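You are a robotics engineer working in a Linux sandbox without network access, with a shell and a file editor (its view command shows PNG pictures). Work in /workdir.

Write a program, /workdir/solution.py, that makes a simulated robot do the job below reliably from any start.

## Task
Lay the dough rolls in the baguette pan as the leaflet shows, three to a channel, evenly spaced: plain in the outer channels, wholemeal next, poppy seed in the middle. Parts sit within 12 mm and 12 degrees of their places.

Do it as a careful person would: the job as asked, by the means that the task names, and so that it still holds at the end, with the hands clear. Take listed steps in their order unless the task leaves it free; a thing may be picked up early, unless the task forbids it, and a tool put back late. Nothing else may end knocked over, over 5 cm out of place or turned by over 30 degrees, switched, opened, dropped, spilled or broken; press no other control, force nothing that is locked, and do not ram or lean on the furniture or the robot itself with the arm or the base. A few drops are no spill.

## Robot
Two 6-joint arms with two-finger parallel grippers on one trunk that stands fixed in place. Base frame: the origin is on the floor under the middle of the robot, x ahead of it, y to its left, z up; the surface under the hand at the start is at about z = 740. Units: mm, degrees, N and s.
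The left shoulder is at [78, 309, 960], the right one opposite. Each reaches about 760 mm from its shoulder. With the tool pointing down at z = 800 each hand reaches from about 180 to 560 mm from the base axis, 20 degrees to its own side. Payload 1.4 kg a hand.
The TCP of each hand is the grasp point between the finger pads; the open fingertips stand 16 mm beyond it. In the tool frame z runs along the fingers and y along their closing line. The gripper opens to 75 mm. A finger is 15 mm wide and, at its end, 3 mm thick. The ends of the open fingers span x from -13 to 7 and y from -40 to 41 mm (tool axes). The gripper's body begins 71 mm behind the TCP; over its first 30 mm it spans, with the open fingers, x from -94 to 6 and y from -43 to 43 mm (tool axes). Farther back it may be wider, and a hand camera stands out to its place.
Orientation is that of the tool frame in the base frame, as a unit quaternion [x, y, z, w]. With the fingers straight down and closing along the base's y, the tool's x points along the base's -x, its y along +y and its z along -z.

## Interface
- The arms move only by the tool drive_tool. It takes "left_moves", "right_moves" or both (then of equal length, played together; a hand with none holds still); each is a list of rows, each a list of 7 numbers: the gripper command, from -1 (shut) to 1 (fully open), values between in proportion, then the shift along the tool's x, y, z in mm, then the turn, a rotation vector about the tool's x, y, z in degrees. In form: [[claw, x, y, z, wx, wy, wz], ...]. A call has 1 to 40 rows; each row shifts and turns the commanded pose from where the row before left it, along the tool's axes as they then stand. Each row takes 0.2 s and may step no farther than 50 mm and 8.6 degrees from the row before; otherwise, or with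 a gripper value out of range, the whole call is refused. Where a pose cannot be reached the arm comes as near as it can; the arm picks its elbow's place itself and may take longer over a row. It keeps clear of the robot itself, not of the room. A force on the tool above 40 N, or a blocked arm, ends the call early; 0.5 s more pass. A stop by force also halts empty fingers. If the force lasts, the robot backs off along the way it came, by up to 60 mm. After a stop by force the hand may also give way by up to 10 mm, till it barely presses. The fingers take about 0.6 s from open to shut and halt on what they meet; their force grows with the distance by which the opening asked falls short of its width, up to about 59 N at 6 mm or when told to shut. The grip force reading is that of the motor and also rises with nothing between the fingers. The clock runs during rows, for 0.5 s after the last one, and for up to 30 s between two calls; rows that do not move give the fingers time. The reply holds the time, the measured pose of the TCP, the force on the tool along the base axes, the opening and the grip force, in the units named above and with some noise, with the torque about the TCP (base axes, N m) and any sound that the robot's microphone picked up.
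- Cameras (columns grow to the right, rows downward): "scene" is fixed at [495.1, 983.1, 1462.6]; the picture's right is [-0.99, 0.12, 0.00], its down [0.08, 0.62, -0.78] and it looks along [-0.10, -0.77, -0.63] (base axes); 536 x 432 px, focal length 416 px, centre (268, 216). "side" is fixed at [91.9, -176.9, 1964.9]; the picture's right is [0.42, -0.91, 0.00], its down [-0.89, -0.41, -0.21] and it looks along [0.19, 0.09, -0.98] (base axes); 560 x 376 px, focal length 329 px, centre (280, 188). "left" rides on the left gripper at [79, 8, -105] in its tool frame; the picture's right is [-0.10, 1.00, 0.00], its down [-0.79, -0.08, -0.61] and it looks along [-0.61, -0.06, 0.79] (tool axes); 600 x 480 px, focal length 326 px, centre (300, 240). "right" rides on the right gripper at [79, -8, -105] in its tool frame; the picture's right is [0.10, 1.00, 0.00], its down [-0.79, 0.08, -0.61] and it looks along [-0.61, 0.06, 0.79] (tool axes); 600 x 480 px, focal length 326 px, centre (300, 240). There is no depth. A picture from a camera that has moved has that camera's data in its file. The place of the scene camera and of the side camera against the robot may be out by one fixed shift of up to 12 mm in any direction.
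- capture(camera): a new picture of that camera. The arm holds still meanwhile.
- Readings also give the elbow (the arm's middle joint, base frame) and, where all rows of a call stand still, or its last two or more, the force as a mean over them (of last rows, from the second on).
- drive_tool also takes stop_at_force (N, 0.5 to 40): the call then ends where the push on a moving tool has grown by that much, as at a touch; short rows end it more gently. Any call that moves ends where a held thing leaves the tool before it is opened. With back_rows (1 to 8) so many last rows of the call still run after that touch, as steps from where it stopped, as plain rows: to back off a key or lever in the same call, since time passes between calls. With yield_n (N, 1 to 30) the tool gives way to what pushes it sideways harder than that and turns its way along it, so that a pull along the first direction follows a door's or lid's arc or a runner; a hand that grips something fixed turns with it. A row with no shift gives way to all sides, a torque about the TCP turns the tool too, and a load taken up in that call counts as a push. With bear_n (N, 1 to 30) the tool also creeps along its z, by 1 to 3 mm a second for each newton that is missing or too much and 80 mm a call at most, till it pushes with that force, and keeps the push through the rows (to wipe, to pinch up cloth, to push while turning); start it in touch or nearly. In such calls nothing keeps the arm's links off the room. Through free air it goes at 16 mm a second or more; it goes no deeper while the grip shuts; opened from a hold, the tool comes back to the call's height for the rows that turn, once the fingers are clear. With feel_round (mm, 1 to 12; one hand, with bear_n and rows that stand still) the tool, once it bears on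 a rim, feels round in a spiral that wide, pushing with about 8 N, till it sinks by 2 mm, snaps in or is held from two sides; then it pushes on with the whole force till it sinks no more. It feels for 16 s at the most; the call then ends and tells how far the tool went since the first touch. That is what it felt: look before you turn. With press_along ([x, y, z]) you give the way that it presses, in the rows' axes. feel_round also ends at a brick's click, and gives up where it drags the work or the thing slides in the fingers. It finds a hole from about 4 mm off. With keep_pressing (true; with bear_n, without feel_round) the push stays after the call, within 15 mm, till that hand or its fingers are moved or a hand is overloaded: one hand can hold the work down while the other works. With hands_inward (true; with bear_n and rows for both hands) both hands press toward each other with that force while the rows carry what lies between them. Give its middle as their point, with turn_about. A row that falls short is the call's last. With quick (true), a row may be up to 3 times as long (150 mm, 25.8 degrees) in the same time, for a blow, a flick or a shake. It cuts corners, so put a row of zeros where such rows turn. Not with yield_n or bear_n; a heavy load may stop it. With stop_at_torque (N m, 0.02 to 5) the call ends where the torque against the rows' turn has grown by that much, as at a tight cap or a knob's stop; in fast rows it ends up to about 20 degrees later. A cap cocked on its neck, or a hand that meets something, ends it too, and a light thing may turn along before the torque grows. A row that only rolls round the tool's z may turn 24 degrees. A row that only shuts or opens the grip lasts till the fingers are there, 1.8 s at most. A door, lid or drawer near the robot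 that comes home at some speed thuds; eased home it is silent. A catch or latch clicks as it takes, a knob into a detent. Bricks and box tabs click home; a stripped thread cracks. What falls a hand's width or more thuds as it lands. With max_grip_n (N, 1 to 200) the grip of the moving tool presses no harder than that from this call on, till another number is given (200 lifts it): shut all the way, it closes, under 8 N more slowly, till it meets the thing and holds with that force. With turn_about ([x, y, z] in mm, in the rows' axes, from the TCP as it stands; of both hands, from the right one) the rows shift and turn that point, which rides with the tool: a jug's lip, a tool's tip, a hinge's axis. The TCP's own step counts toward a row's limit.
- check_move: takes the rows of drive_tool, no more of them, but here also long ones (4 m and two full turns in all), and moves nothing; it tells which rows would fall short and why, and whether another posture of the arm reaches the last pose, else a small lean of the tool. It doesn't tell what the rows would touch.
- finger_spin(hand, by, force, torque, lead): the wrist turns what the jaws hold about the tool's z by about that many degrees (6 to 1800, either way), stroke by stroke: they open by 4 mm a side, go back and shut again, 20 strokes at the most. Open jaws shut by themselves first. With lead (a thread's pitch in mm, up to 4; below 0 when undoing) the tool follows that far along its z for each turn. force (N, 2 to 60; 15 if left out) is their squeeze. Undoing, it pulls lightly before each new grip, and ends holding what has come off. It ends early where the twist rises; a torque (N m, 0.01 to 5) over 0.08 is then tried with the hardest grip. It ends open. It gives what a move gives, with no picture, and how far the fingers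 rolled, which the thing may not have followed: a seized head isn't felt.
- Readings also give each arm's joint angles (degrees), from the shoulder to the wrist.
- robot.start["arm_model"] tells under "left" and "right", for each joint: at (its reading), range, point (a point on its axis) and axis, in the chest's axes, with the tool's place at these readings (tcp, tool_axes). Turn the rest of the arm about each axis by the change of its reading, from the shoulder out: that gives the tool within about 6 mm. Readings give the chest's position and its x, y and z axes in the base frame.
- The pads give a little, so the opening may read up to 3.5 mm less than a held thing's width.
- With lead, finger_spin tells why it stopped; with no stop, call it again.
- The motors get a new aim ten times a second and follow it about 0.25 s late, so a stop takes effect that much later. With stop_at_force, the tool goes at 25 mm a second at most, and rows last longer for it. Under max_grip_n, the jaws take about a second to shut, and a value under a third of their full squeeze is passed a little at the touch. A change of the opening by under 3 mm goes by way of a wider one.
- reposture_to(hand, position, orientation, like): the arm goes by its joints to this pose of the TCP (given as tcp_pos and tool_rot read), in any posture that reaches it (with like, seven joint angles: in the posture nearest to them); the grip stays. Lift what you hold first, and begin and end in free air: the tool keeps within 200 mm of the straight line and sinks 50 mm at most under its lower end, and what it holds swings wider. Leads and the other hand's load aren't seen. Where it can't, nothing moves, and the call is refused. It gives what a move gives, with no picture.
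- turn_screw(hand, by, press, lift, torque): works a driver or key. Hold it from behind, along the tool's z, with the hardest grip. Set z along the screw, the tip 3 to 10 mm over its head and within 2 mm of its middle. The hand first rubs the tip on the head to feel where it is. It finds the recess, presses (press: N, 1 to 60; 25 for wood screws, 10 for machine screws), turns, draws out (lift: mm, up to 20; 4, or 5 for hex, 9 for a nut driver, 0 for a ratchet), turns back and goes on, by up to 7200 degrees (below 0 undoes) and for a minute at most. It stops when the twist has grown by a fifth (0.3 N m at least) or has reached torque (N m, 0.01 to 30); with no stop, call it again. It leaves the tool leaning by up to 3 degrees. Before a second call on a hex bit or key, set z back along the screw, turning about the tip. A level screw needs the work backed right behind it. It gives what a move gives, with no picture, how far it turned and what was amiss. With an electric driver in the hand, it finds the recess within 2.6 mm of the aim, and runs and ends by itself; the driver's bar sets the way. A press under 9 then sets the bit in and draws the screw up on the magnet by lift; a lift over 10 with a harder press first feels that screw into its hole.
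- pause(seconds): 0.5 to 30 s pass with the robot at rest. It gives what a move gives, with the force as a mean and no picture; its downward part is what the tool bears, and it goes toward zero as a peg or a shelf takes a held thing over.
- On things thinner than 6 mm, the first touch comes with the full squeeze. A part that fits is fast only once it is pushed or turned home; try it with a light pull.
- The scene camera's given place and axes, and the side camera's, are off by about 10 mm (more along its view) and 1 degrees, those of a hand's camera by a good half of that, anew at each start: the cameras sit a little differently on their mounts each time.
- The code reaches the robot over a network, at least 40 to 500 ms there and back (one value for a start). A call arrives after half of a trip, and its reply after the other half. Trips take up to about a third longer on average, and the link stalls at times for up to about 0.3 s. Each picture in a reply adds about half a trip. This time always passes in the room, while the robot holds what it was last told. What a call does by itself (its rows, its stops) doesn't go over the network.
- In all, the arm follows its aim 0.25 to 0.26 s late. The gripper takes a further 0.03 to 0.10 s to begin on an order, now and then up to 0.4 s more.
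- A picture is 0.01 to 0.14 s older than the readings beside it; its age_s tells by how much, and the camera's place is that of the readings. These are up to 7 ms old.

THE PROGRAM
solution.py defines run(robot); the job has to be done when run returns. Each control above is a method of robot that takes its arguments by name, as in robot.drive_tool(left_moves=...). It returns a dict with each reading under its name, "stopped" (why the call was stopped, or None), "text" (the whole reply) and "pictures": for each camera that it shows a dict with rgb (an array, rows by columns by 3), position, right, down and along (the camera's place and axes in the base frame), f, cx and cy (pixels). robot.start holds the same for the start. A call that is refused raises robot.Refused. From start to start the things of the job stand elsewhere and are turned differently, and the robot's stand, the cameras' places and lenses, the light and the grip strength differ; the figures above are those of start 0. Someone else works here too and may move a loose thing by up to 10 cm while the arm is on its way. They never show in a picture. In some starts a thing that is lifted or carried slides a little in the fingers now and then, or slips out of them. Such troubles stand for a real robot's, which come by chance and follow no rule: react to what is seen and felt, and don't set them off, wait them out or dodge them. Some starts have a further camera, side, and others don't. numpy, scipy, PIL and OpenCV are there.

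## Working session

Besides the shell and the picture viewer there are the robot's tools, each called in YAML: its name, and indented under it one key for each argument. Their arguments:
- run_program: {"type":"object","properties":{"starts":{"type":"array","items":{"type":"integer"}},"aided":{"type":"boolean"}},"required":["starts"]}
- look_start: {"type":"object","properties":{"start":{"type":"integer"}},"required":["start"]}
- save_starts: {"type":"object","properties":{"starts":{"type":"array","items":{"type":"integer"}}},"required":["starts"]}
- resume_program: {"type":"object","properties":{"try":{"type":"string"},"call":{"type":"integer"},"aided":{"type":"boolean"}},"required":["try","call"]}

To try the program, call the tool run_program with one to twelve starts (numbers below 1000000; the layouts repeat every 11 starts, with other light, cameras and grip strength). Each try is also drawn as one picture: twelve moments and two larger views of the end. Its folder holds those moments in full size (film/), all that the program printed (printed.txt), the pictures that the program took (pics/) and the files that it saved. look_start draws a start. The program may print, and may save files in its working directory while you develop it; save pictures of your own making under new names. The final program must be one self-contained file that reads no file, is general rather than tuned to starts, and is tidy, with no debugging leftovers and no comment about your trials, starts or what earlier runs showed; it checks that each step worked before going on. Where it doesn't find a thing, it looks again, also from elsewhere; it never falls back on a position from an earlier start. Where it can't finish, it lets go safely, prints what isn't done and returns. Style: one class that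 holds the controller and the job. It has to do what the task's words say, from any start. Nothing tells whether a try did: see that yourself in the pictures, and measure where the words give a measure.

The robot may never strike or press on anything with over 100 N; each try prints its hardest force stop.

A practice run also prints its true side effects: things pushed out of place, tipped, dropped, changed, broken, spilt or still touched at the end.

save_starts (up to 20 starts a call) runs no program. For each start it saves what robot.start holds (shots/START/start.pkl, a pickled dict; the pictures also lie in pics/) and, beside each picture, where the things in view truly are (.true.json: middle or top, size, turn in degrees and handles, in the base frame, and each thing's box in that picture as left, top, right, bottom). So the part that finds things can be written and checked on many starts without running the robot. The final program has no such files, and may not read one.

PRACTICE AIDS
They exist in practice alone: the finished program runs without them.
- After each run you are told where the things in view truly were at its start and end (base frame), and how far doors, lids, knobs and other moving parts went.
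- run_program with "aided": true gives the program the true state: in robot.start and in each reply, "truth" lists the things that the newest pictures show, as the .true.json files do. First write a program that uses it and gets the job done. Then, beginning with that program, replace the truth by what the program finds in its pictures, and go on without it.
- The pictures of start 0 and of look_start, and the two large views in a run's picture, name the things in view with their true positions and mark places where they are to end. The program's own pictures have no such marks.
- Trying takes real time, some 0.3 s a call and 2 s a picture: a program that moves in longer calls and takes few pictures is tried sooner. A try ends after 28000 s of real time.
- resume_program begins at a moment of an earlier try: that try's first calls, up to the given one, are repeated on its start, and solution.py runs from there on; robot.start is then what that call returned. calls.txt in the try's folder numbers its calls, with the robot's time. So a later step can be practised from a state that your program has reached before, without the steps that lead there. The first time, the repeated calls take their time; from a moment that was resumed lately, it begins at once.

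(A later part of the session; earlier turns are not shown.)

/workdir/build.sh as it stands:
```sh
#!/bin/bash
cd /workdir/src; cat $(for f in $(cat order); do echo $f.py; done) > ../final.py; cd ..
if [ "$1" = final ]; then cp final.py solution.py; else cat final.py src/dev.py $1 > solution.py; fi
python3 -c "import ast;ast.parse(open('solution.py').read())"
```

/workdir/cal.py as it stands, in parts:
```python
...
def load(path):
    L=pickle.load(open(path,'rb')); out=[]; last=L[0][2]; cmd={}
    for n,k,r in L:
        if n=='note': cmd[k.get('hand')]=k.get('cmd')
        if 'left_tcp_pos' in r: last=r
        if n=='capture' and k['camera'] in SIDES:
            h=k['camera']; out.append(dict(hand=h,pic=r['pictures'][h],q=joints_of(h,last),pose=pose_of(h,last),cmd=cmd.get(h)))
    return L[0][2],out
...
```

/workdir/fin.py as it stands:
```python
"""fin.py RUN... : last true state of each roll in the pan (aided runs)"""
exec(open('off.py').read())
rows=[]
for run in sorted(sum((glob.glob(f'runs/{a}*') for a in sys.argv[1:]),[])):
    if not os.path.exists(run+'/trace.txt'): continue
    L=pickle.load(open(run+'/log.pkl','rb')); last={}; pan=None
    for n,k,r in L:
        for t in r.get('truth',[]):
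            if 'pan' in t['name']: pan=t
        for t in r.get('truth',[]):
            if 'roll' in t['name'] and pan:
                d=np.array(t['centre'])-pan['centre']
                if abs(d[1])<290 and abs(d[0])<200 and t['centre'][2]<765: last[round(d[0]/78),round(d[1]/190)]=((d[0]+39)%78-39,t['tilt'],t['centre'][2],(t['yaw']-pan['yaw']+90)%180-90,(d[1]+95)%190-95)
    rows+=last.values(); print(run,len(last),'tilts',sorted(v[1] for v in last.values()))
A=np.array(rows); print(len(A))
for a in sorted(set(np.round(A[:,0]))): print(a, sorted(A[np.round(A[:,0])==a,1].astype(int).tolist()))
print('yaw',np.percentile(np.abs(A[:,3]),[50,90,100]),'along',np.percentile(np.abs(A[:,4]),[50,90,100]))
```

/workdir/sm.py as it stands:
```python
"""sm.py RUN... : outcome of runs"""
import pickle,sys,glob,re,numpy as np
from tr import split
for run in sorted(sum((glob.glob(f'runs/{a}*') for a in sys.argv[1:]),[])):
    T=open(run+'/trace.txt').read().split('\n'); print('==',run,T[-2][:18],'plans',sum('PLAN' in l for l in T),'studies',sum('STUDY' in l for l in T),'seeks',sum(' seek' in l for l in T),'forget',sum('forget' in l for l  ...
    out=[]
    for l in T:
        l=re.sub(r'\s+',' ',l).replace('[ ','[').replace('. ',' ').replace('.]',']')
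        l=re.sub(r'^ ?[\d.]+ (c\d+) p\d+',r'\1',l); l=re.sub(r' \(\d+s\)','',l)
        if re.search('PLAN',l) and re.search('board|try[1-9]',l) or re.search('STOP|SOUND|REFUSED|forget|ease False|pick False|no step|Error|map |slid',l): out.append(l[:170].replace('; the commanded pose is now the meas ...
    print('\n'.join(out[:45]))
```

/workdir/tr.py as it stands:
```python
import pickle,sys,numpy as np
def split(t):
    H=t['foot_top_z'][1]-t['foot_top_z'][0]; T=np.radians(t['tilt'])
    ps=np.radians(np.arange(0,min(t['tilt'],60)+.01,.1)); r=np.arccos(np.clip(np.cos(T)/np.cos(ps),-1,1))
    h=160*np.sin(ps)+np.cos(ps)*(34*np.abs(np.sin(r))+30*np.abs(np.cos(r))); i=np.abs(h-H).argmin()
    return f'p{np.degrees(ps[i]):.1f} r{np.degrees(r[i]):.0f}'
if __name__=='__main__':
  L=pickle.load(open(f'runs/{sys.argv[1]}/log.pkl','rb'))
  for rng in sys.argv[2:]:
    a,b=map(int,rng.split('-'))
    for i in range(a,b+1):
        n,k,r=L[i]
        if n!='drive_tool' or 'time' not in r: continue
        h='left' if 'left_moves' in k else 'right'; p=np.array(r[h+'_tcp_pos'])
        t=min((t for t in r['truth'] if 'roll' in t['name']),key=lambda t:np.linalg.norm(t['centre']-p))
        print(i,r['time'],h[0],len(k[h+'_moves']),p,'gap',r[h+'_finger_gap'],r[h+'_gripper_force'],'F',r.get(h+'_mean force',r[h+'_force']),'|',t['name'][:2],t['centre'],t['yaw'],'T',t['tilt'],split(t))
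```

run_program:
  starts: [78,79,80,81,82,83,84,85]
  aided: true

```text
start 78: the program ran to its end; ended at 1040 s after 496 calls; force stops 0; side effects: none; picture: runs/042_start78/film.png
truly, at the start (base frame, mm): five channel baguette pan middle [429.0, 85.0, 757.0], turned -90.0 degrees; plain dough roll middle [277.0, 560.0, 767.0], turned -94.0 degrees; poppy seed dough roll middle [335.0, 554.0, 767.0], turned -96.0 degrees; wholemeal dough roll middle [394.0, 553.0, 767.0], turned -94.0 degrees; plain dough roll middle [453.0, 551.0, 767.0], turned -94.0 degrees; wholemeal dough roll middle [510.0, 538.0, 767.0], turned -95.0 degrees; wholemeal dough roll middle [569.0, 537.0, 767.0], turned -96.0 degrees; plain dough roll middle [758.0, 391.0, 756.0], turned -159.0 degrees; poppy seed dough roll middle [753.0, 596.0, 762.0], turned 17.0 degrees; wholemeal dough roll middle [274.0, -361.0, 767.0], turned -87.0 degrees; plain dough roll middle [332.0, -356.0, 767.0], turned -86.0 degrees; plain dough roll middle [390.0, -350.0, 767.0], turned -90.0 degrees; poppy seed dough roll middle [449.0, -352.0, 767.0], turned -90.0 degrees; wholemeal dough roll middle [507.0, -344.0, 767.0], turned -88.0 degrees; plain dough roll middle [586.0, -327.0, 767.0], turned -104.0 degrees; wholemeal dough roll middle [726.0, -346.0, 766.0], turned 9.0 degrees
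truly, at the end (base frame, mm): five channel baguette pan middle [428.0, 84.0, 757.0], turned -90.0 degrees; plain dough roll middle [272.0, 275.0, 761.0], turned -91.0 degrees; poppy seed dough roll middle [428.0, 274.0, 761.0], turned -92.0 degrees; wholemeal dough roll middle [350.0, 274.0, 761.0], turned -92.0 degrees; plain dough roll middle [584.0, 274.0, 761.0], turned -94.0 degrees; wholemeal dough roll middle [506.0, 274.0, 761.0], turned -92.0 degrees; wholemeal dough roll middle [508.0, 89.0, 761.0], turned 88.0 degrees; plain dough roll middle [274.0, 85.0, 761.0], turned 89.0 degrees; poppy seed dough roll middle [427.0, 85.0, 761.0], turned -92.0 degrees; wholemeal dough roll middle [351.0, -104.0, 761.0], turned 88.0 degrees; plain dough roll middle [582.0, -105.0, 761.0], turned -92.0 degrees; plain dough roll middle [272.0, -105.0, 761.0], turned 90.0 degrees; poppy seed dough roll middle [429.0, -104.0, 761.0], turned 87.0 degrees; wholemeal dough roll middle [504.0, -106.0, 761.0], turned -92.0 degrees; plain dough roll middle [584.0, 82.0, 761.0], turned -90.0 degrees; wholemeal dough roll middle [352.0, 84.0, 761.0], turned 90.0 degrees
All rolls lie in their places.

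start 79: the program ran to its end; ended at 1141 s after 532 calls; force stops 0; side effects: none; picture: runs/042_start79/film.png
truly, at the start (base frame, mm): five channel baguette pan middle [380.0, 45.0, 757.0], turned -90.0 degrees; plain dough roll middle [234.0, 525.0, 767.0], turned -89.0 degrees; poppy seed dough roll middle [309.0, 513.0, 767.0], turned -95.0 degrees; wholemeal dough roll middle [368.0, 515.0, 767.0], turned -92.0 degrees; plain dough roll middle [427.0, 514.0, 767.0], turned -92.0 degrees; wholemeal dough roll middle [484.0, 502.0, 767.0], turned -94.0 degrees; wholemeal dough roll middle [543.0, 503.0, 767.0], turned -95.0 degrees; plain dough roll middle [665.0, 553.0, 767.0], turned -93.0 degrees; poppy seed dough roll middle [739.0, 366.0, 756.0], turned -150.0 degrees; wholemeal dough roll middle [209.0, -421.0, 767.0], turned -90.0 degrees; plain dough roll middle [268.0, -419.0, 767.0], turned -90.0 degrees; plain dough roll middle [327.0, -417.0, 767.0], turned -93.0 degrees; poppy seed dough roll middle [385.0, -422.0, 767.0], turned -93.0 degrees; wholemeal dough roll middle [444.0, -418.0, 767.0], turned -92.0 degrees; plain dough roll middle [502.0, -424.0, 767.0], turned -90.0 degrees; wholemeal dough roll middle [627.0, -463.0, 767.0], turned 117.0 degrees
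truly, at the end (base frame, mm): five channel baguette pan middle [380.0, 45.0, 757.0], turned -90.0 degrees; plain dough roll middle [225.0, 46.0, 761.0], turned 91.0 degrees; poppy seed dough roll middle [379.0, 236.0, 761.0], turned -91.0 degrees; wholemeal dough roll middle [301.0, 236.0, 761.0], turned -91.0 degrees; plain dough roll middle [534.0, 232.0, 761.0], turned -93.0 degrees; wholemeal dough roll middle [459.0, 46.0, 761.0], turned 88.0 degrees; wholemeal dough roll middle [456.0, 234.0, 761.0], turned -93.0 degrees; plain dough roll middle [223.0, 235.0, 761.0], turned -92.0 degrees; poppy seed dough roll middle [381.0, 49.0, 761.0], turned 89.0 degrees; wholemeal dough roll middle [303.0, 42.0, 761.0], turned 89.0 degrees; plain dough roll middle [225.0, -146.0, 761.0], turned 90.0 degrees; plain dough roll middle [538.0, 41.0, 761.0], turned 87.0 degrees; poppy seed dough roll middle [379.0, -143.0, 761.0], turned -91.0 degrees; wholemeal dough roll middle [457.0, -145.0, 761.0], turned -93.0 degrees; plain dough roll middle [535.0, -143.0, 761.0], turned -93.0 degrees; wholemeal dough roll middle [301.0, -147.0, 761.0], turned -92.0 degrees
All rolls lie in their places.

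start 80: the program ran to its end; ended at 1537 s after 745 calls; force stops 0; side effects: none; picture: runs/042_start80/film.png
truly, at the start (base frame, mm): five channel baguette pan middle [330.0, 45.0, 757.0], turned -90.0 degrees; plain dough roll middle [159.0, 507.0, 767.0], turned -88.0 degrees; poppy seed dough roll middle [217.0, 506.0, 767.0], turned -91.0 degrees; wholemeal dough roll middle [276.0, 512.0, 767.0], turned -88.0 degrees; plain dough roll middle [334.0, 515.0, 767.0], turned -88.0 degrees; wholemeal dough roll middle [666.0, 326.0, 756.0], turned 14.0 degrees; wholemeal dough roll middle [683.0, 465.0, 755.0], turned 98.0 degrees; plain dough roll middle [448.0, 519.0, 767.0], turned -48.0 degrees; poppy seed dough roll middle [569.0, 512.0, 767.0], turned -89.0 degrees; wholemeal dough roll middle [195.0, -386.0, 767.0], turned -94.0 degrees; plain dough roll middle [253.0, -387.0, 767.0], turned -93.0 degrees; plain dough roll middle [312.0, -388.0, 767.0], turned -96.0 degrees; poppy seed dough roll middle [363.0, -459.0, 767.0], turned 87.0 degrees; wholemeal dough roll middle [429.0, -396.0, 767.0], turned -95.0 degrees; plain dough roll middle [527.0, -463.0, 767.0], turned 33.0 degrees; wholemeal dough roll middle [675.0, -294.0, 755.0], turned 127.0 degrees
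truly, at the end (base frame, mm): five channel baguette pan middle [359.0, 48.0, 757.0], turned -90.0 degrees; plain dough roll middle [204.0, 238.0, 761.0], turned 89.0 degrees; poppy seed dough roll middle [361.0, 52.0, 761.0], turned 88.0 degrees; wholemeal dough roll middle [435.0, 239.0, 761.0], turned -91.0 degrees; plain dough roll middle [513.0, 240.0, 761.0], turned -92.0 degrees; wholemeal dough roll middle [280.0, 48.0, 761.0], turned -90.0 degrees; wholemeal dough roll middle [280.0, 238.0, 761.0], turned -90.0 degrees; plain dough roll middle [514.0, 52.0, 761.0], turned -91.0 degrees; poppy seed dough roll middle [360.0, 240.0, 761.0], turned 90.0 degrees; wholemeal dough roll middle [436.0, 45.0, 761.0], turned -92.0 degrees; plain dough roll middle [202.0, 49.0, 761.0], turned -90.0 degrees; plain dough roll middle [205.0, -143.0, 761.0], turned 90.0 degrees; poppy seed dough roll middle [361.0, -141.0, 761.0], turned 88.0 degrees; wholemeal dough roll middle [436.0, -143.0, 761.0], turned -93.0 degrees; plain dough roll middle [514.0, -142.0, 761.0], turned -92.0 degrees; wholemeal dough roll middle [281.0, -142.0, 761.0], turned -91.0 degrees
All rolls lie in their places.

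start 81: the program ran to its end; ended at 1142 s after 633 calls; force stops 1, the hardest at 40 N; side effects: none; picture: runs/042_start81/film.png
truly, at the start (base frame, mm): five channel baguette pan middle [380.0, 45.0, 757.0], turned -90.0 degrees; plain dough roll middle [201.0, 506.0, 767.0], turned -77.0 degrees; poppy seed dough roll middle [284.0, 472.0, 767.0], turned -90.0 degrees; wholemeal dough roll middle [342.0, 478.0, 767.0], turned -88.0 degrees; plain dough roll middle [401.0, 482.0, 767.0], turned -88.0 degrees; wholemeal dough roll middle [459.0, 474.0, 767.0], turned -89.0 degrees; wholemeal dough roll middle [518.0, 480.0, 767.0], turned -90.0 degrees; plain dough roll middle [576.0, 481.0, 767.0], turned -90.0 degrees; poppy seed dough roll middle [706.0, 468.0, 761.0], turned -156.0 degrees; wholemeal dough roll middle [213.0, -381.0, 767.0], turned -91.0 degrees; plain dough roll middle [271.0, -380.0, 767.0], turned -90.0 degrees; plain dough roll middle [330.0, -378.0, 767.0], turned -94.0 degrees; poppy seed dough roll middle [388.0, -385.0, 767.0], turned -94.0 degrees; wholemeal dough roll middle [676.0, -319.0, 755.0], turned 89.0 degrees; plain dough roll middle [506.0, -388.0, 767.0], turned -91.0 degrees; wholemeal dough roll middle [564.0, -392.0, 767.0], turned -92.0 degrees
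truly, at the end (base frame, mm): five channel baguette pan middle [380.0, 45.0, 757.0], turned -90.0 degrees; plain dough roll middle [223.0, 235.0, 761.0], turned -91.0 degrees; poppy seed dough roll middle [379.0, 233.0, 761.0], turned -91.0 degrees; wholemeal dough roll middle [301.0, 234.0, 761.0], turned -91.0 degrees; plain dough roll middle [535.0, 233.0, 761.0], turned -93.0 degrees; wholemeal dough roll middle [459.0, 45.0, 761.0], turned 89.0 degrees; wholemeal dough roll middle [457.0, 235.0, 761.0], turned -91.0 degrees; plain dough roll middle [538.0, 46.0, 761.0], turned 88.0 degrees; poppy seed dough roll middle [381.0, 46.0, 761.0], turned 89.0 degrees; wholemeal dough roll middle [301.0, -147.0, 761.0], turned -91.0 degrees; plain dough roll middle [226.0, -147.0, 761.0], turned 88.0 degrees; plain dough roll middle [225.0, 46.0, 761.0], turned 90.0 degrees; poppy seed dough roll middle [379.0, -145.0, 761.0], turned -91.0 degrees; wholemeal dough roll middle [303.0, 45.0, 761.0], turned 89.0 degrees; plain dough roll middle [535.0, -143.0, 761.0], turned -92.0 degrees; wholemeal dough roll middle [457.0, -145.0, 761.0], turned -92.0 degrees
All rolls lie in their places.

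start 82: the program ran to its end; ended at 1320 s after 770 calls; force stops 0; side effects: none; picture: runs/042_start82/film.png
truly, at the start (base frame, mm): five channel baguette pan middle [380.0, -5.0, 757.0], turned -90.0 degrees; plain dough roll middle [221.0, 425.0, 767.0], turned -85.0 degrees; poppy seed dough roll middle [275.0, 399.0, 767.0], turned 94.0 degrees; wholemeal dough roll middle [338.0, 435.0, 767.0], turned -85.0 degrees; plain dough roll middle [396.0, 441.0, 767.0], turned -85.0 degrees; wholemeal dough roll middle [487.0, 404.0, 767.0], turned 91.0 degrees; wholemeal dough roll middle [742.0, 440.0, 756.0], turned 97.0 degrees; plain dough roll middle [572.0, 448.0, 767.0], turned -87.0 degrees; poppy seed dough roll middle [651.0, 507.0, 767.0], turned 88.0 degrees; wholemeal dough roll middle [192.0, -441.0, 767.0], turned 107.0 degrees; plain dough roll middle [274.0, -432.0, 767.0], turned -90.0 degrees; plain dough roll middle [333.0, -430.0, 767.0], turned -93.0 degrees; poppy seed dough roll middle [391.0, -435.0, 767.0], turned -93.0 degrees; wholemeal dough roll middle [450.0, -431.0, 767.0], turned -91.0 degrees; plain dough roll middle [508.0, -437.0, 767.0], turned -90.0 degrees; wholemeal dough roll middle [636.0, -415.0, 767.0], turned 117.0 degrees
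truly, at the end (base frame, mm): five channel baguette pan middle [380.0, -5.0, 757.0], turned -90.0 degrees; plain dough roll middle [223.0, 185.0, 761.0], turned -92.0 degrees; poppy seed dough roll middle [379.0, -4.0, 761.0], turned -93.0 degrees; wholemeal dough roll middle [457.0, 186.0, 761.0], turned -91.0 degrees; plain dough roll middle [223.0, -5.0, 761.0], turned -91.0 degrees; wholemeal dough roll middle [301.0, -5.0, 761.0], turned -92.0 degrees; wholemeal dough roll middle [301.0, 186.0, 761.0], turned -91.0 degrees; plain dough roll middle [538.0, 183.0, 761.0], turned 87.0 degrees; poppy seed dough roll middle [379.0, 183.0, 761.0], turned -91.0 degrees; wholemeal dough roll middle [301.0, -195.0, 761.0], turned -91.0 degrees; plain dough roll middle [225.0, -192.0, 761.0], turned 90.0 degrees; plain dough roll middle [537.0, -10.0, 761.0], turned 90.0 degrees; poppy seed dough roll middle [379.0, -195.0, 761.0], turned -93.0 degrees; wholemeal dough roll middle [457.0, -193.0, 761.0], turned -91.0 degrees; plain dough roll middle [535.0, -196.0, 761.0], turned -93.0 degrees; wholemeal dough roll middle [457.0, -8.0, 761.0], turned -91.0 degrees
All rolls lie in their places.

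start 83: the program ran to its end; ended at 1251 s after 644 calls; force stops 0; side effects: none; picture: runs/042_start83/film.png
truly, at the start (base frame, mm): five channel baguette pan middle [380.0, -55.0, 757.0], turned -90.0 degrees; plain dough roll middle [266.0, 400.0, 767.0], turned -86.0 degrees; poppy seed dough roll middle [325.0, 401.0, 767.0], turned -89.0 degrees; wholemeal dough roll middle [383.0, 408.0, 767.0], turned -86.0 degrees; plain dough roll middle [441.0, 413.0, 767.0], turned -87.0 degrees; wholemeal dough roll middle [500.0, 407.0, 767.0], turned -88.0 degrees; wholemeal dough roll middle [558.0, 414.0, 767.0], turned -89.0 degrees; plain dough roll middle [617.0, 417.0, 767.0], turned -88.0 degrees; poppy seed dough roll middle [756.0, 384.0, 759.0], turned 144.0 degrees; wholemeal dough roll middle [200.0, -530.0, 767.0], turned 77.0 degrees; plain dough roll middle [275.0, -474.0, 767.0], turned -87.0 degrees; plain dough roll middle [333.0, -469.0, 767.0], turned -91.0 degrees; poppy seed dough roll middle [392.0, -473.0, 767.0], turned -91.0 degrees; wholemeal dough roll middle [709.0, -418.0, 752.0], turned 111.0 degrees; plain dough roll middle [509.0, -470.0, 767.0], turned -88.0 degrees; wholemeal dough roll middle [568.0, -471.0, 767.0], turned -89.0 degrees
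truly, at the end (base frame, mm): five channel baguette pan middle [380.0, -55.0, 757.0], turned -90.0 degrees; plain dough roll middle [225.0, -55.0, 761.0], turned 89.0 degrees; poppy seed dough roll middle [382.0, 135.0, 761.0], turned 88.0 degrees; wholemeal dough roll middle [303.0, 135.0, 761.0], turned 89.0 degrees; plain dough roll middle [225.0, 133.0, 761.0], turned 90.0 degrees; wholemeal dough roll middle [459.0, -56.0, 761.0], turned 88.0 degrees; wholemeal dough roll middle [459.0, 135.0, 761.0], turned 89.0 degrees; plain dough roll middle [537.0, 135.0, 761.0], turned 88.0 degrees; poppy seed dough roll middle [379.0, -56.0, 761.0], turned -91.0 degrees; wholemeal dough roll middle [303.0, -242.0, 761.0], turned 89.0 degrees; plain dough roll middle [223.0, -244.0, 761.0], turned -91.0 degrees; plain dough roll middle [535.0, -245.0, 761.0], turned -91.0 degrees; poppy seed dough roll middle [379.0, -245.0, 761.0], turned -92.0 degrees; wholemeal dough roll middle [301.0, -58.0, 761.0], turned -91.0 degrees; plain dough roll middle [537.0, -54.0, 761.0], turned 89.0 degrees; wholemeal dough roll middle [459.0, -246.0, 761.0], turned 87.0 degrees
All rolls lie in their places.

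start 84: the program ran to its end; ended at 1245 s after 536 calls; force stops 0; side effects: none; picture: runs/042_start84/film.png
truly, at the start (base frame, mm): five channel baguette pan middle [380.0, 95.0, 757.0], turned -90.0 degrees; plain dough roll middle [235.0, 545.0, 767.0], turned -86.0 degrees; poppy seed dough roll middle [294.0, 546.0, 767.0], turned -89.0 degrees; wholemeal dough roll middle [352.0, 553.0, 767.0], turned -86.0 degrees; plain dough roll middle [411.0, 558.0, 767.0], turned -86.0 degrees; wholemeal dough roll middle [469.0, 552.0, 767.0], turned -88.0 degrees; wholemeal dough roll middle [528.0, 560.0, 767.0], turned -89.0 degrees; plain dough roll middle [586.0, 562.0, 767.0], turned -88.0 degrees; poppy seed dough roll middle [699.0, 538.0, 756.0], turned 86.0 degrees; wholemeal dough roll middle [229.0, -367.0, 767.0], turned -87.0 degrees; plain dough roll middle [288.0, -362.0, 767.0], turned -86.0 degrees; plain dough roll middle [346.0, -355.0, 767.0], turned -89.0 degrees; poppy seed dough roll middle [405.0, -357.0, 767.0], turned -90.0 degrees; wholemeal dough roll middle [463.0, -350.0, 767.0], turned -88.0 degrees; plain dough roll middle [747.0, -332.0, 752.0], turned -95.0 degrees; wholemeal dough roll middle [590.0, -317.0, 767.0], turned 105.0 degrees
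truly, at the end (base frame, mm): five channel baguette pan middle [380.0, 95.0, 757.0], turned -90.0 degrees; plain dough roll middle [537.0, 98.0, 761.0], turned 88.0 degrees; poppy seed dough roll middle [379.0, 285.0, 761.0], turned -92.0 degrees; wholemeal dough roll middle [301.0, 286.0, 761.0], turned -91.0 degrees; plain dough roll middle [535.0, 285.0, 761.0], turned -91.0 degrees; wholemeal dough roll middle [459.0, 95.0, 761.0], turned 88.0 degrees; wholemeal dough roll middle [456.0, 284.0, 761.0], turned -93.0 degrees; plain dough roll middle [225.0, 284.0, 761.0], turned 89.0 degrees; poppy seed dough roll middle [381.0, 96.0, 761.0], turned 89.0 degrees; wholemeal dough roll middle [303.0, -93.0, 761.0], turned 88.0 degrees; plain dough roll middle [225.0, -97.0, 761.0], turned 90.0 degrees; plain dough roll middle [535.0, -92.0, 761.0], turned -92.0 degrees; poppy seed dough roll middle [381.0, -94.0, 761.0], turned 89.0 degrees; wholemeal dough roll middle [457.0, -92.0, 761.0], turned -92.0 degrees; plain dough roll middle [223.0, 96.0, 761.0], turned -91.0 degrees; wholemeal dough roll middle [301.0, 92.0, 761.0], turned -92.0 degrees
All rolls lie in their places.

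start 85: the program ran to its end; ended at 1283 s after 675 calls; force stops 0; side effects: none; picture: runs/042_start85/film.png
truly, at the start (base frame, mm): five channel baguette pan middle [430.0, 95.0, 757.0], turned -90.0 degrees; plain dough roll middle [261.0, 525.0, 767.0], turned 79.0 degrees; poppy seed dough roll middle [339.0, 500.0, 767.0], turned -88.0 degrees; wholemeal dough roll middle [397.0, 538.0, 767.0], turned -91.0 degrees; plain dough roll middle [459.0, 524.0, 767.0], turned -91.0 degrees; wholemeal dough roll middle [514.0, 528.0, 767.0], turned -92.0 degrees; wholemeal dough roll middle [763.0, 471.0, 756.0], turned 106.0 degrees; plain dough roll middle [631.0, 529.0, 767.0], turned -92.0 degrees; poppy seed dough roll middle [689.0, 525.0, 767.0], turned -92.0 degrees; wholemeal dough roll middle [275.0, -364.0, 767.0], turned -92.0 degrees; plain dough roll middle [334.0, -363.0, 767.0], turned -91.0 degrees; plain dough roll middle [393.0, -362.0, 767.0], turned -95.0 degrees; poppy seed dough roll middle [702.0, -423.0, 767.0], turned -75.0 degrees; wholemeal dough roll middle [509.0, -415.0, 767.0], turned 90.0 degrees; plain dough roll middle [568.0, -375.0, 767.0], turned -92.0 degrees; wholemeal dough roll middle [618.0, -446.0, 767.0], turned 91.0 degrees
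truly, at the end (base frame, mm): five channel baguette pan middle [430.0, 95.0, 757.0], turned -90.0 degrees; plain dough roll middle [275.0, 285.0, 761.0], turned 89.0 degrees; poppy seed dough roll middle [431.0, 97.0, 761.0], turned 89.0 degrees; wholemeal dough roll middle [507.0, 284.0, 761.0], turned -92.0 degrees; plain dough roll middle [585.0, 98.0, 761.0], turned -92.0 degrees; wholemeal dough roll middle [509.0, 98.0, 761.0], turned 89.0 degrees; wholemeal dough roll middle [350.0, 284.0, 761.0], turned -92.0 degrees; plain dough roll middle [584.0, 286.0, 761.0], turned -93.0 degrees; poppy seed dough roll middle [431.0, 285.0, 761.0], turned 89.0 degrees; wholemeal dough roll middle [507.0, -90.0, 761.0], turned -91.0 degrees; plain dough roll middle [275.0, -94.0, 761.0], turned 89.0 degrees; plain dough roll middle [275.0, 94.0, 761.0], turned 89.0 degrees; poppy seed dough roll middle [431.0, -95.0, 761.0], turned 89.0 degrees; wholemeal dough roll middle [351.0, -97.0, 761.0], turned -90.0 degrees; plain dough roll middle [587.0, -95.0, 761.0], turned 89.0 degrees; wholemeal dough roll middle [351.0, 91.0, 761.0], turned -92.0 degrees
All rolls lie in their places.
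```

```bash
cd /workdir; python3 fin.py 042 | grep "runs\|yaw"; python3 gd.py 042; python3 sm.py 042 | grep "==\|STOP\|SOUND\|REFUSED\|Error" | cut -c1-200
```

```text
runs/042_start78 15 tilts [2, 2, 2, 2, 2, 2, 2, 3, 3, 4, 5, 6, 6, 6, 11]
runs/042_start79 15 tilts [2, 2, 2, 2, 2, 2, 2, 2, 2, 3, 3, 3, 4, 6, 6]
runs/042_start80 15 tilts [2, 3, 3, 4, 4, 4, 4, 4, 4, 5, 5, 7, 8, 8, 10]
runs/042_start81 15 tilts [2, 3, 3, 3, 3, 3, 4, 5, 5, 6, 7, 7, 7, 7, 7]
runs/042_start82 15 tilts [2, 2, 3, 3, 3, 3, 3, 6, 6, 7, 7, 7, 8, 9, 9]
runs/042_start83 15 tilts [3, 3, 3, 4, 4, 4, 5, 5, 5, 5, 6, 7, 7, 7, 9]
runs/042_start84 15 tilts [2, 2, 3, 3, 3, 3, 4, 5, 5, 5, 6, 6, 6, 7, 7]
runs/042_start85 15 tilts [2, 2, 2, 3, 3, 3, 3, 3, 3, 5, 6, 6, 6, 7, 8]
yaw [1. 3. 4.] along [1. 3. 5.]
122
-9 0.2 101 [6, 6, 6, 7, 7, 7, 7, 7, 7, 7, 8, 8, 8, 10]
0.2 0.4 13 [2, 2, 2, 2, 2, 2, 2, 3, 3, 3, 3, 4, 5]
0.4 0.6 6 [3, 4, 5, 5, 5, 9]
0.6 1 1 [7]
1 1.5 0 []
1.5 2 0 []
2 3 0 []
3 5 0 []
5 40 1 [28]
('042_start81', 401, 'wh', 33.0, 33.0, 21.0, 20.5, 7, 28)
== runs/042_start78 1040.2 c496 p129 e plans 20 studies 14 seeks 4 forget 4 All rolls lie in their places.
== runs/042_start79 1140.7 c532 p138 e plans 20 studies 20 seeks 1 forget 0 All rolls lie in their places.
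== runs/042_start80 1536.6 c745 p196 e plans 29 studies 26 seeks 6 forget 4 All rolls lie in their places.
 STOP call 465 stopped in row 7 (right hand): the held thing left the tool 
 STOP call 679 stopped in row 7 (right hand): the held thing left the tool 
== runs/042_start81 1141.7 c633 p169 e plans 26 studies 27 seeks 2 forget 7 All rolls lie in their places.
 STOP call 139 stopped in row 5 (right hand): the held thing left the tool 
 STOP call 279 stopped in row 8 (left hand): the held thing left the tool 
 STOP call 412 stopped in row 3 (right hand): the force on the tool passed its limit at 40 N (the readings are from after the stop); the commanded pose is now the measure
 STOP call 447 stopped in row 8 (right hand): the held thing left the tool 
== runs/042_start82 1320.3 c770 p208 e plans 31 studies 38 seeks 1 forget 5 All rolls lie in their places.
 STOP call 88 stopped in row 7 (right hand): the held thing left the tool 
 STOP call 537 stopped in row 4 (left hand): the held thing left the tool 
 STOP call 619 stopped in row 10 (right hand): the held thing left the tool 
== runs/042_start83 1250.9 c644 p172 e plans 25 studies 24 seeks 8 forget 4 All rolls lie in their places.
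 STOP call 349 stopped in row 5 (right hand): the held thing left the tool 
 STOP call 393 stopped in row 8 (right hand): the held thing left the tool 
== runs/042_start84 1244.9 c536 p140 e plans 21 studies 10 seeks 10 forget 2 All rolls lie in their places.
== runs/042_start85 1283.0 c675 p181 e plans 27 studies 29 seeks 1 forget 1 All rolls lie in their places.
 STOP call 469 stopped in row 8 (left hand): the held thing left the tool 
```

```bash
cd /workdir && grep -n "c39[0-9] \|c4[0-5][0-9] \|STOP call 4" runs/042_start81/trace.txt | cut -c1-220; python3 - <<'E'
import pickle,numpy as np
L=pickle.load(open('runs/042_start81/log.pkl','rb'))
for c in range(405,418):
    n,k,r=L[c]; print(c,n,len(k.get('right_moves',[])),r.get('right_tcp_pos'),r.get('right_force'),r.get('right_finger_gap'),r.get('right_joint angles'))
print(np.round(L[412][1]['right_moves'],1)); print(L[412][2]['text'][:400])
E
```

```text
265: 709.8 c390 p105   gap 0 -> 33.0
266: 709.8 c390 p105   pick True gap 33.0
267: 711.8 c392 p106   look r n15 [fi89 wh100* pl100 pl100 wh100 pa6 bo73] wh[ 431. -383.  838.] y88 p0 t0(0.97) |err[-1.4  1.6  1.8] y1 T1
268: 717.0 c395 p107   look r n15 [fi89 wh100* po67 wh95 wh68 pl80 pl43 pa53] wh[ 296. -147.  794.] y90 p-0 t1(0.97) |err[-2.3 -0.4 -2. ] y-0 T2
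269: 724.6 c400 p107   ease True miss[-0.4 -0.8  6.4] [ 300.6 -146.1  782.5] lean0 pitch2 F[-4.3  0.5 29.3]
270: 724.6 c400 p107   seat0 T7 at [301.0, -149.0, 760.0] tool [ 300.6 -146.1  782.5] F[-4.3  0.5 29.3]
271: 729.4 c401 p107   pressed T7 at [301.0, -149.0, 760.0] tool [ 300.7 -146.3  784.8] F[-4.  -2.2 11.4]
272: 729.4 c401 p107   seat1 T7 at [301.0, -149.0, 760.0] tool [ 300.7 -146.3  784.8] F[-4.  -2.2 11.4]
273: 731.3 c402 p107   back T28 at [305.0, -149.0, 761.0] tool [ 304.8 -144.6  791.7] F[-0.9 -0.7 -1. ]
274: 733.3 c404 p108   look r n15 [fi93 wh100* po72 wh98 po20 wh79 pl65 pl14 pa36] wh[ 303. -148.  759.] y89 p-0 t-0(0.25) |err[-2.2  1.4 -0.6] y-0 T28
275: 733.3 c404 p108 STUDY wh[ 303. -148.  759.] y89 p-0 t-0(0.25) |err[-2.2  1.4 -0.6] y-0 T28 (0s)
276: 737.6 c406 p109   look r n15 [fi89 wh100* po82 po63 wh84 wh25 pl92 pl93 pl100 pa67 bo100] wh[ 303. -148.  759.] y89 p-1 t0(0.25) |err[-1.9  1.  -0.2] y-0 T28
277: 737.6 c406 p109   studied from -28 r184 found 1.00 share 1.00 -> 0:0.34 28:0.20 -28:0.20 | err[-1.9  1.  -0.2] y-0 T28
278: 737.6 c406 p109 PLAN right wh[ 303. -148.  759.] y89 p-1 t0(0.25) |err[-1.9  1.  -0.2] y-0 T28 -> board try2 cost24.0 s-14 lean-4 pitch-9 depth2.3 gap47 slide6 elbow138 (1s)
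279: 742.5 c408 p110   look r n15 [fi97 wh98* po83 wh84 pl17 wh56 pl78 pa42] wh[ 303. -148.  759.] y89 p-1 t0(0.25) |err[-1.9  0.9 -0.4] y-0 T28
280: 744.7 c410 p111   look r n15 [fi94 wh100* po74 wh73 wh62 pl82 pa40] wh[ 303. -148.  759.] y89 p-1 t0(0.25) |err[-2.   0.9 -0.4] y-0 T28
281:   STOP call 412 stopped in row 3 (right hand): the force on the tool passed its limit at 40 N (the readings are from after the stop); the commanded pose is now the measured one 
282: 749.2 c414 p111   ease False miss[-1.  -4.1  8. ] [ 300.8 -166.4  780.2] lean-4 pitch-9 F[-0.8  0.7  1.1]
283: 749.2 c414 p111   back T28 at [305.0, -149.0, 761.0] tool [ 300.8 -166.4  780.2] F[-0.8  0.7  1.1]
284: 751.2 c416 p112   look r n15 [fi94 wh90* po77 wh91 pl29 wh55 pl71 pa31] wh[ 303. -148.  759.] y89 p-1 t0(0.25) |err[-2.   0.9 -0.4] y-0 T28
285: 751.2 c416 p112   pick False gap 47.2
286: 751.2 c416 p112 PLAN right wh[ 303. -148.  759.] y89 p-1 t0(0.25) |err[-2.   0.9 -0.4] y-0 T28 -> board try3 cost24.4 s-0 lean-4 pitch-1 depth2.8 gap47 slide7 elbow131 (1s)
287: 753.8 c418 p113   look r n15 [fi91 wh100* po80 wh95 wh50 pl64 pa36] wh[ 303. -148.  759.] y89 p-1 t0(0.25) |err[-2.   0.9 -0.5] y-0 T28
288: 755.9 c420 p114   look r n15 [fi97 wh100* po85 wh90 wh55 pl100 pa31] wh[ 303. -148.  759.] y89 p-2 t0(0.25) |err[-2.   0.9 -0.5] y-0 T28
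289: 759.3 c422 p114   ease True miss[-2.4 -0.7  5.4] [ 299.7 -149.2  777.5] lean-4 pitch-1 F[-2.1 -0.4 10.2]
290: 763.5 c424 p114   gap 0 -> 28.4
291: 763.5 c424 p114   pick True gap 28.4
292: 765.5 c426 p115   look r n15 [fi90 wh100* po82 wh100 pl20 po25 wh50 pl70 pl0 pa31] wh[ 297. -152.  829.] y88 p-5 t0(0.25) |err[-1.7  0.  -3.1] y-0 T32
293: 771.0 c429 p116   look r n15 [fi90 wh100* pl45 pa65 bo100] wh[ 492. -388.  798.] y-2 p1 t4(0.25) |err[-0.6  0.3 -1.9] y-0 T29
294: 774.8 c431 p116   ease True miss[-0.8 -0.4 -0.9] [ 491.4 -388.7  788.8] lean0 pitch4 F[ 0.7 -0.6  1.5]
295: 776.2 c432 p116   back T15 at [489.0, -391.0, 768.0] tool [ 492.  -388.7  793.3] F[-1.7 -0.1 -3.2]
296: 778.1 c434 p117   look r n15 [fi90 wh100* wh30 wh92 pl84 pa32 bo75] wh[ 489. -395.  765.] y-3 p0 t0(0.61) |err[ 0.1  1.8 -0. ] y0 T1
297: 778.1 c434 p117 STUDY wh[ 489. -395.  765.] y-3 p0 t0(0.61) |err[ 0.1  1.8 -0. ] y0 T1 (0s)
298: 782.5 c436 p118   look r n15 [fi95 wh100* bo100] wh[ 488. -395.  766.] y-3 p-0 t0(0.90) |err[-0.5  1.7  0.7] y0 T1
299: 782.5 c436 p118   studied from -45 r165 found 1.00 share 1.00 -> 0:0.91 -36:0.04 144:0.02 | err[-0.5  1.7  0.7] y0 T1
300: 782.5 c436 p118 PLAN right wh[ 488. -395.  766.] y-3 p-0 t0(0.90) |err[-0.5  1.7  0.7] y0 T1 -> 10 try4 cost2.9 s10 lean0 pitch-8 depth-0.5 gap55 slide0 elbow80 (0s)
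301: 786.7 c438 p119   look r n15 [fi100 wh100* pl64 wh64 pa52 bo100] wh[ 488. -395.  766.] y-3 p-0 t0(0.90) |err[-0.6  1.7  0.7] y0 T1
302: 788.8 c440 p120   look r n15 [fi100 wh100* wh44 pl0 pa56 bo100] wh[ 488. -395.  766.] y-3 p-0 t0(0.91) |err[-0.7  1.7  0.8] y0 T1
303: 795.3 c445 p120   ease True miss[ 0.5  1.3 -0.9] [ 498.5 -394.5  781.6] lean0 pitch-8 F[ 1.  -0.9  1.8]
304: 797.9 c446 p120   gap 0 -> 33.1
305: 797.9 c446 p120   pick True gap 33.1
306:   STOP call 447 stopped in row 8 (right hand): the held thing left the tool; the commanded pose is now the measured one 
307: 802.0 c449 p120   forget wh[ 9.  0. 13.] y180 p-7 t180(0.91) |err[-292.4 -234.  -745.8] y-89 T6
308: 803.4 c450 p120   gap 75 -> 75.2
309: 803.4 c451 p121   look r n15 [fi92 pl43 wh78 pa57 bo100] wh[ 480. -395.  766.] y176 p1 t0(0.35) |err[-1.2  1.4  1.1] y-0 T1
310: 803.4 c451 p121 STUDY wh[ 480. -395.  766.] y176 p1 t0(0.35) |err[-1.2  1.4  1.1] y-0 T1 (0s)
311: 807.5 c453 p122   look r n15 [fi92 wh98* wh67 pa50 bo100] wh[ 480. -395.  767.] y176 p0 t0(0.79) |err[-0.7  1.2  1.4] y-0 T1
312: 807.5 c453 p122   studied from 44 r218 found 0.98 share 1.00 -> 0:0.79 -144:0.14 40:0.04 | err[-0.7  1.2  1.4] y-0 T1
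313: 807.5 c453 p122 STUDY wh[ 480. -395.  767.] y176 p0 t0(0.79) |err[-0.7  1.2  1.4] y-0 T1 (0s)
314: 812.8 c455 p123   look r n15 [fi89 wh100* pl100 wh73 wh75 pl93 pa26 bo70] wh[ 480. -395.  767.] y176 p0 t0(0.98) |err[-0.6  1.1  1.4] y0 T1
315: 812.8 c455 p123   studied from -43 r197 found 1.00 share 1.00 -> 0:0.99 | err[-0.6  1.1  1.4] y0 T1
316: 812.8 c455 p123 PLAN right wh[ 480. -395.  767.] y176 p0 t0(0.98) |err[-0.6  1.1  1.4] y0 T1 -> 10 try5 cost3.3 s0 lean-4 pitch-0 depth0.2 gap55 slide0 elbow75 (0s)
317: 816.9 c457 p124   look r n15 [fi97 wh100* pl79 wh62 pa59 bo100] wh[ 480. -395.  767.] y176 p0 t0(0.98) |err[-0.6  1.2  1.3] y0 T1
318: 819.1 c459 p125   look r n15 [fi89 wh100* pl17 pa65 bo100] wh[ 480. -395.  767.] y176 p0 t0(0.98) |err[-0.6  1.1  1.4] y0 T1
405 drive_tool 16 [321.2, -114.3, 832.7] [-1.1, 0.2, 0.8] 75.1 [36.6, 19.0, 0.0, 116.3, 38.1, 103.5, 49.1]
406 capture 0 None None None None
407 drive_tool 16 [294.7, -167.8, 848.3] [1.4, 1.6, 0.1] 47.0 [32.6, 2.0, 0.0, 133.3, 32.7, 82.9, -53.8]
408 capture 0 None None None None
409 drive_tool 6 [298.2, -158.3, 806.0] [0.5, -1.0, 0.8] 47.0 [33.6, 9.9, 0.0, 136.5, 21.4, 82.7, -53.1]
410 capture 0 None None None None
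411 drive_tool 4 [297.9, -154.6, 789.6] [0.5, -0.6, 1.3] 47.0 [34.2, 13.1, 0.0, 137.5, 17.0, 82.7, -52.7]
412 drive_tool 5 [297.4, -155.5, 782.1] [0.6, 0.2, 0.9] 46.7 [34.1, 14.7, 0.0, 137.8, 15.7, 82.7, -52.8]
413 reposture_to 0 [297.4, -155.5, 782.2] [-0.1, 0.1, 1.1] 46.7 [34.2, 14.7, 0.0, 137.8, 15.7, 82.7, -52.8]
414 reposture_to 0 [297.4, -155.6, 782.1] [-0.8, 0.7, 1.1] 46.7 [34.1, 14.7, 0.0, 137.8, 15.7, 82.7, -52.8]
415 drive_tool 7 [294.8, -166.1, 856.1] [0.9, 0.9, -1.2] 47.2 [32.7, 1.2, 0.0, 132.0, 34.9, 82.6, -54.3]
416 capture 0 None None None None
417 drive_tool 5 [292.2, -140.5, 844.5] [-2.5, -2.4, -0.6] 47.2 [40.5, 10.3, 0.0, 125.1, 37.8, 89.1, -46.6]
[[ 0.2  0.5  0.6  6.1 -0.1 -0.  -0. ]
 [ 0.2  0.6  0.7  6.1 -0.1 -0.  -0. ]
 [ 0.2  0.7  0.8  6.  -0.1 -0.  -0. ]
 [ 0.2  0.   0.   0.   0.   0.   0. ]
 [ 0.2  0.   0.   0.   0.   0.   0. ]]
time: 747.7
left_tcp_pos: [190.8, 491.2, 1062.0]
left_tool_rot: [-0.458, 0.878, 0.067, 0.12]
left_force: [0.0, -0.3, 0.7]
left_torque: [0.01, 0.02, 0.02]
left_finger_gap: 41.6
left_gripper_force: 0.1
left_joint angles: [-55.3, -10.7, 0.0, 94.6, 80.2, 90.4, -0.3]
left_elbow: [47.5, 273.6, 1219.7]
right_tcp_pos: [297.4, -155.5, 782.1]
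right_tool_rot: [-0.688, 0.716, 0.046, 0.112]
right_force: [0.6, 
```

```bash
cd /workdir && ./build.sh final && wc solution.py && awk 'length>120' solution.py | wc -l && grep -n "pickle\|open(\|TRACE\|truth\|print(" solution.py; head -30 solution.py; cp solution.py old/final_e59.py; md5sum solution.py
```

```text
  2064  13319 109487 solution.py
0
2047:            print("Stopped early:", trouble)
2053:            print("Not done: the pan was not found.")
2055:            print("Not done: no roll lies right in", ", ".join(
2058:            print("All rolls lie in their places, but one of them may not be upright.")
2060:            print("All rolls lie in their places.")
from contextlib import suppress
from itertools import product
from types import SimpleNamespace

import cv2
import numpy as np
from scipy.optimize import linear_sum_assignment
from scipy.spatial.transform import Rotation

X, Y, Z, YAW, PITCH, TILT = range(6)
DEG = np.pi / 180

# The arms. Joints: swing, shoulder, elbow, wrist pitch, wrist yaw, tool roll.
SIDES = {"left": 1.0, "right": -1.0}
SHOULDER = np.array([60.0, 300.0, 960.0])
SHOULDER_OUT, UPPER_ARM, FOREARM, WRIST, TOOL = 20.0, 264.0, (-60.0, 0.0, 245.0), 74.0, (44.0, 0.0, 166.3)
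JOINT_LOW = np.array([-140, -80, 21, -84, -80, -110]) * DEG
JOINT_HIGH = np.array([140, 112, 170, 84, 80, 110]) * DEG
ELBOW, STEADY_ELBOW = 2, 33 * DEG
JOINT_PLAY = np.array([0.25, 0.3, 1.0, 0.8, 0.6, 0.87]) * DEG
LOADED_PLAY = np.array([0, 1.7, 0, 0.25, 0, 0]) * DEG


def shift(x=0.0, y=0.0, z=0.0):
    """Pure translations as 4 x 4 poses; like all the geometry here it broadcasts over arrays."""
    x, y, z = np.broadcast_arrays(x, y, z)
    pose = np.zeros(x.shape + (4, 4)) + np.eye(4)
    pose[..., X, 3], pose[..., Y, 3], pose[..., Z, 3] = x, y, z
    return pose

f26708b423e640288222b7dec548f8b5  solution.py
```

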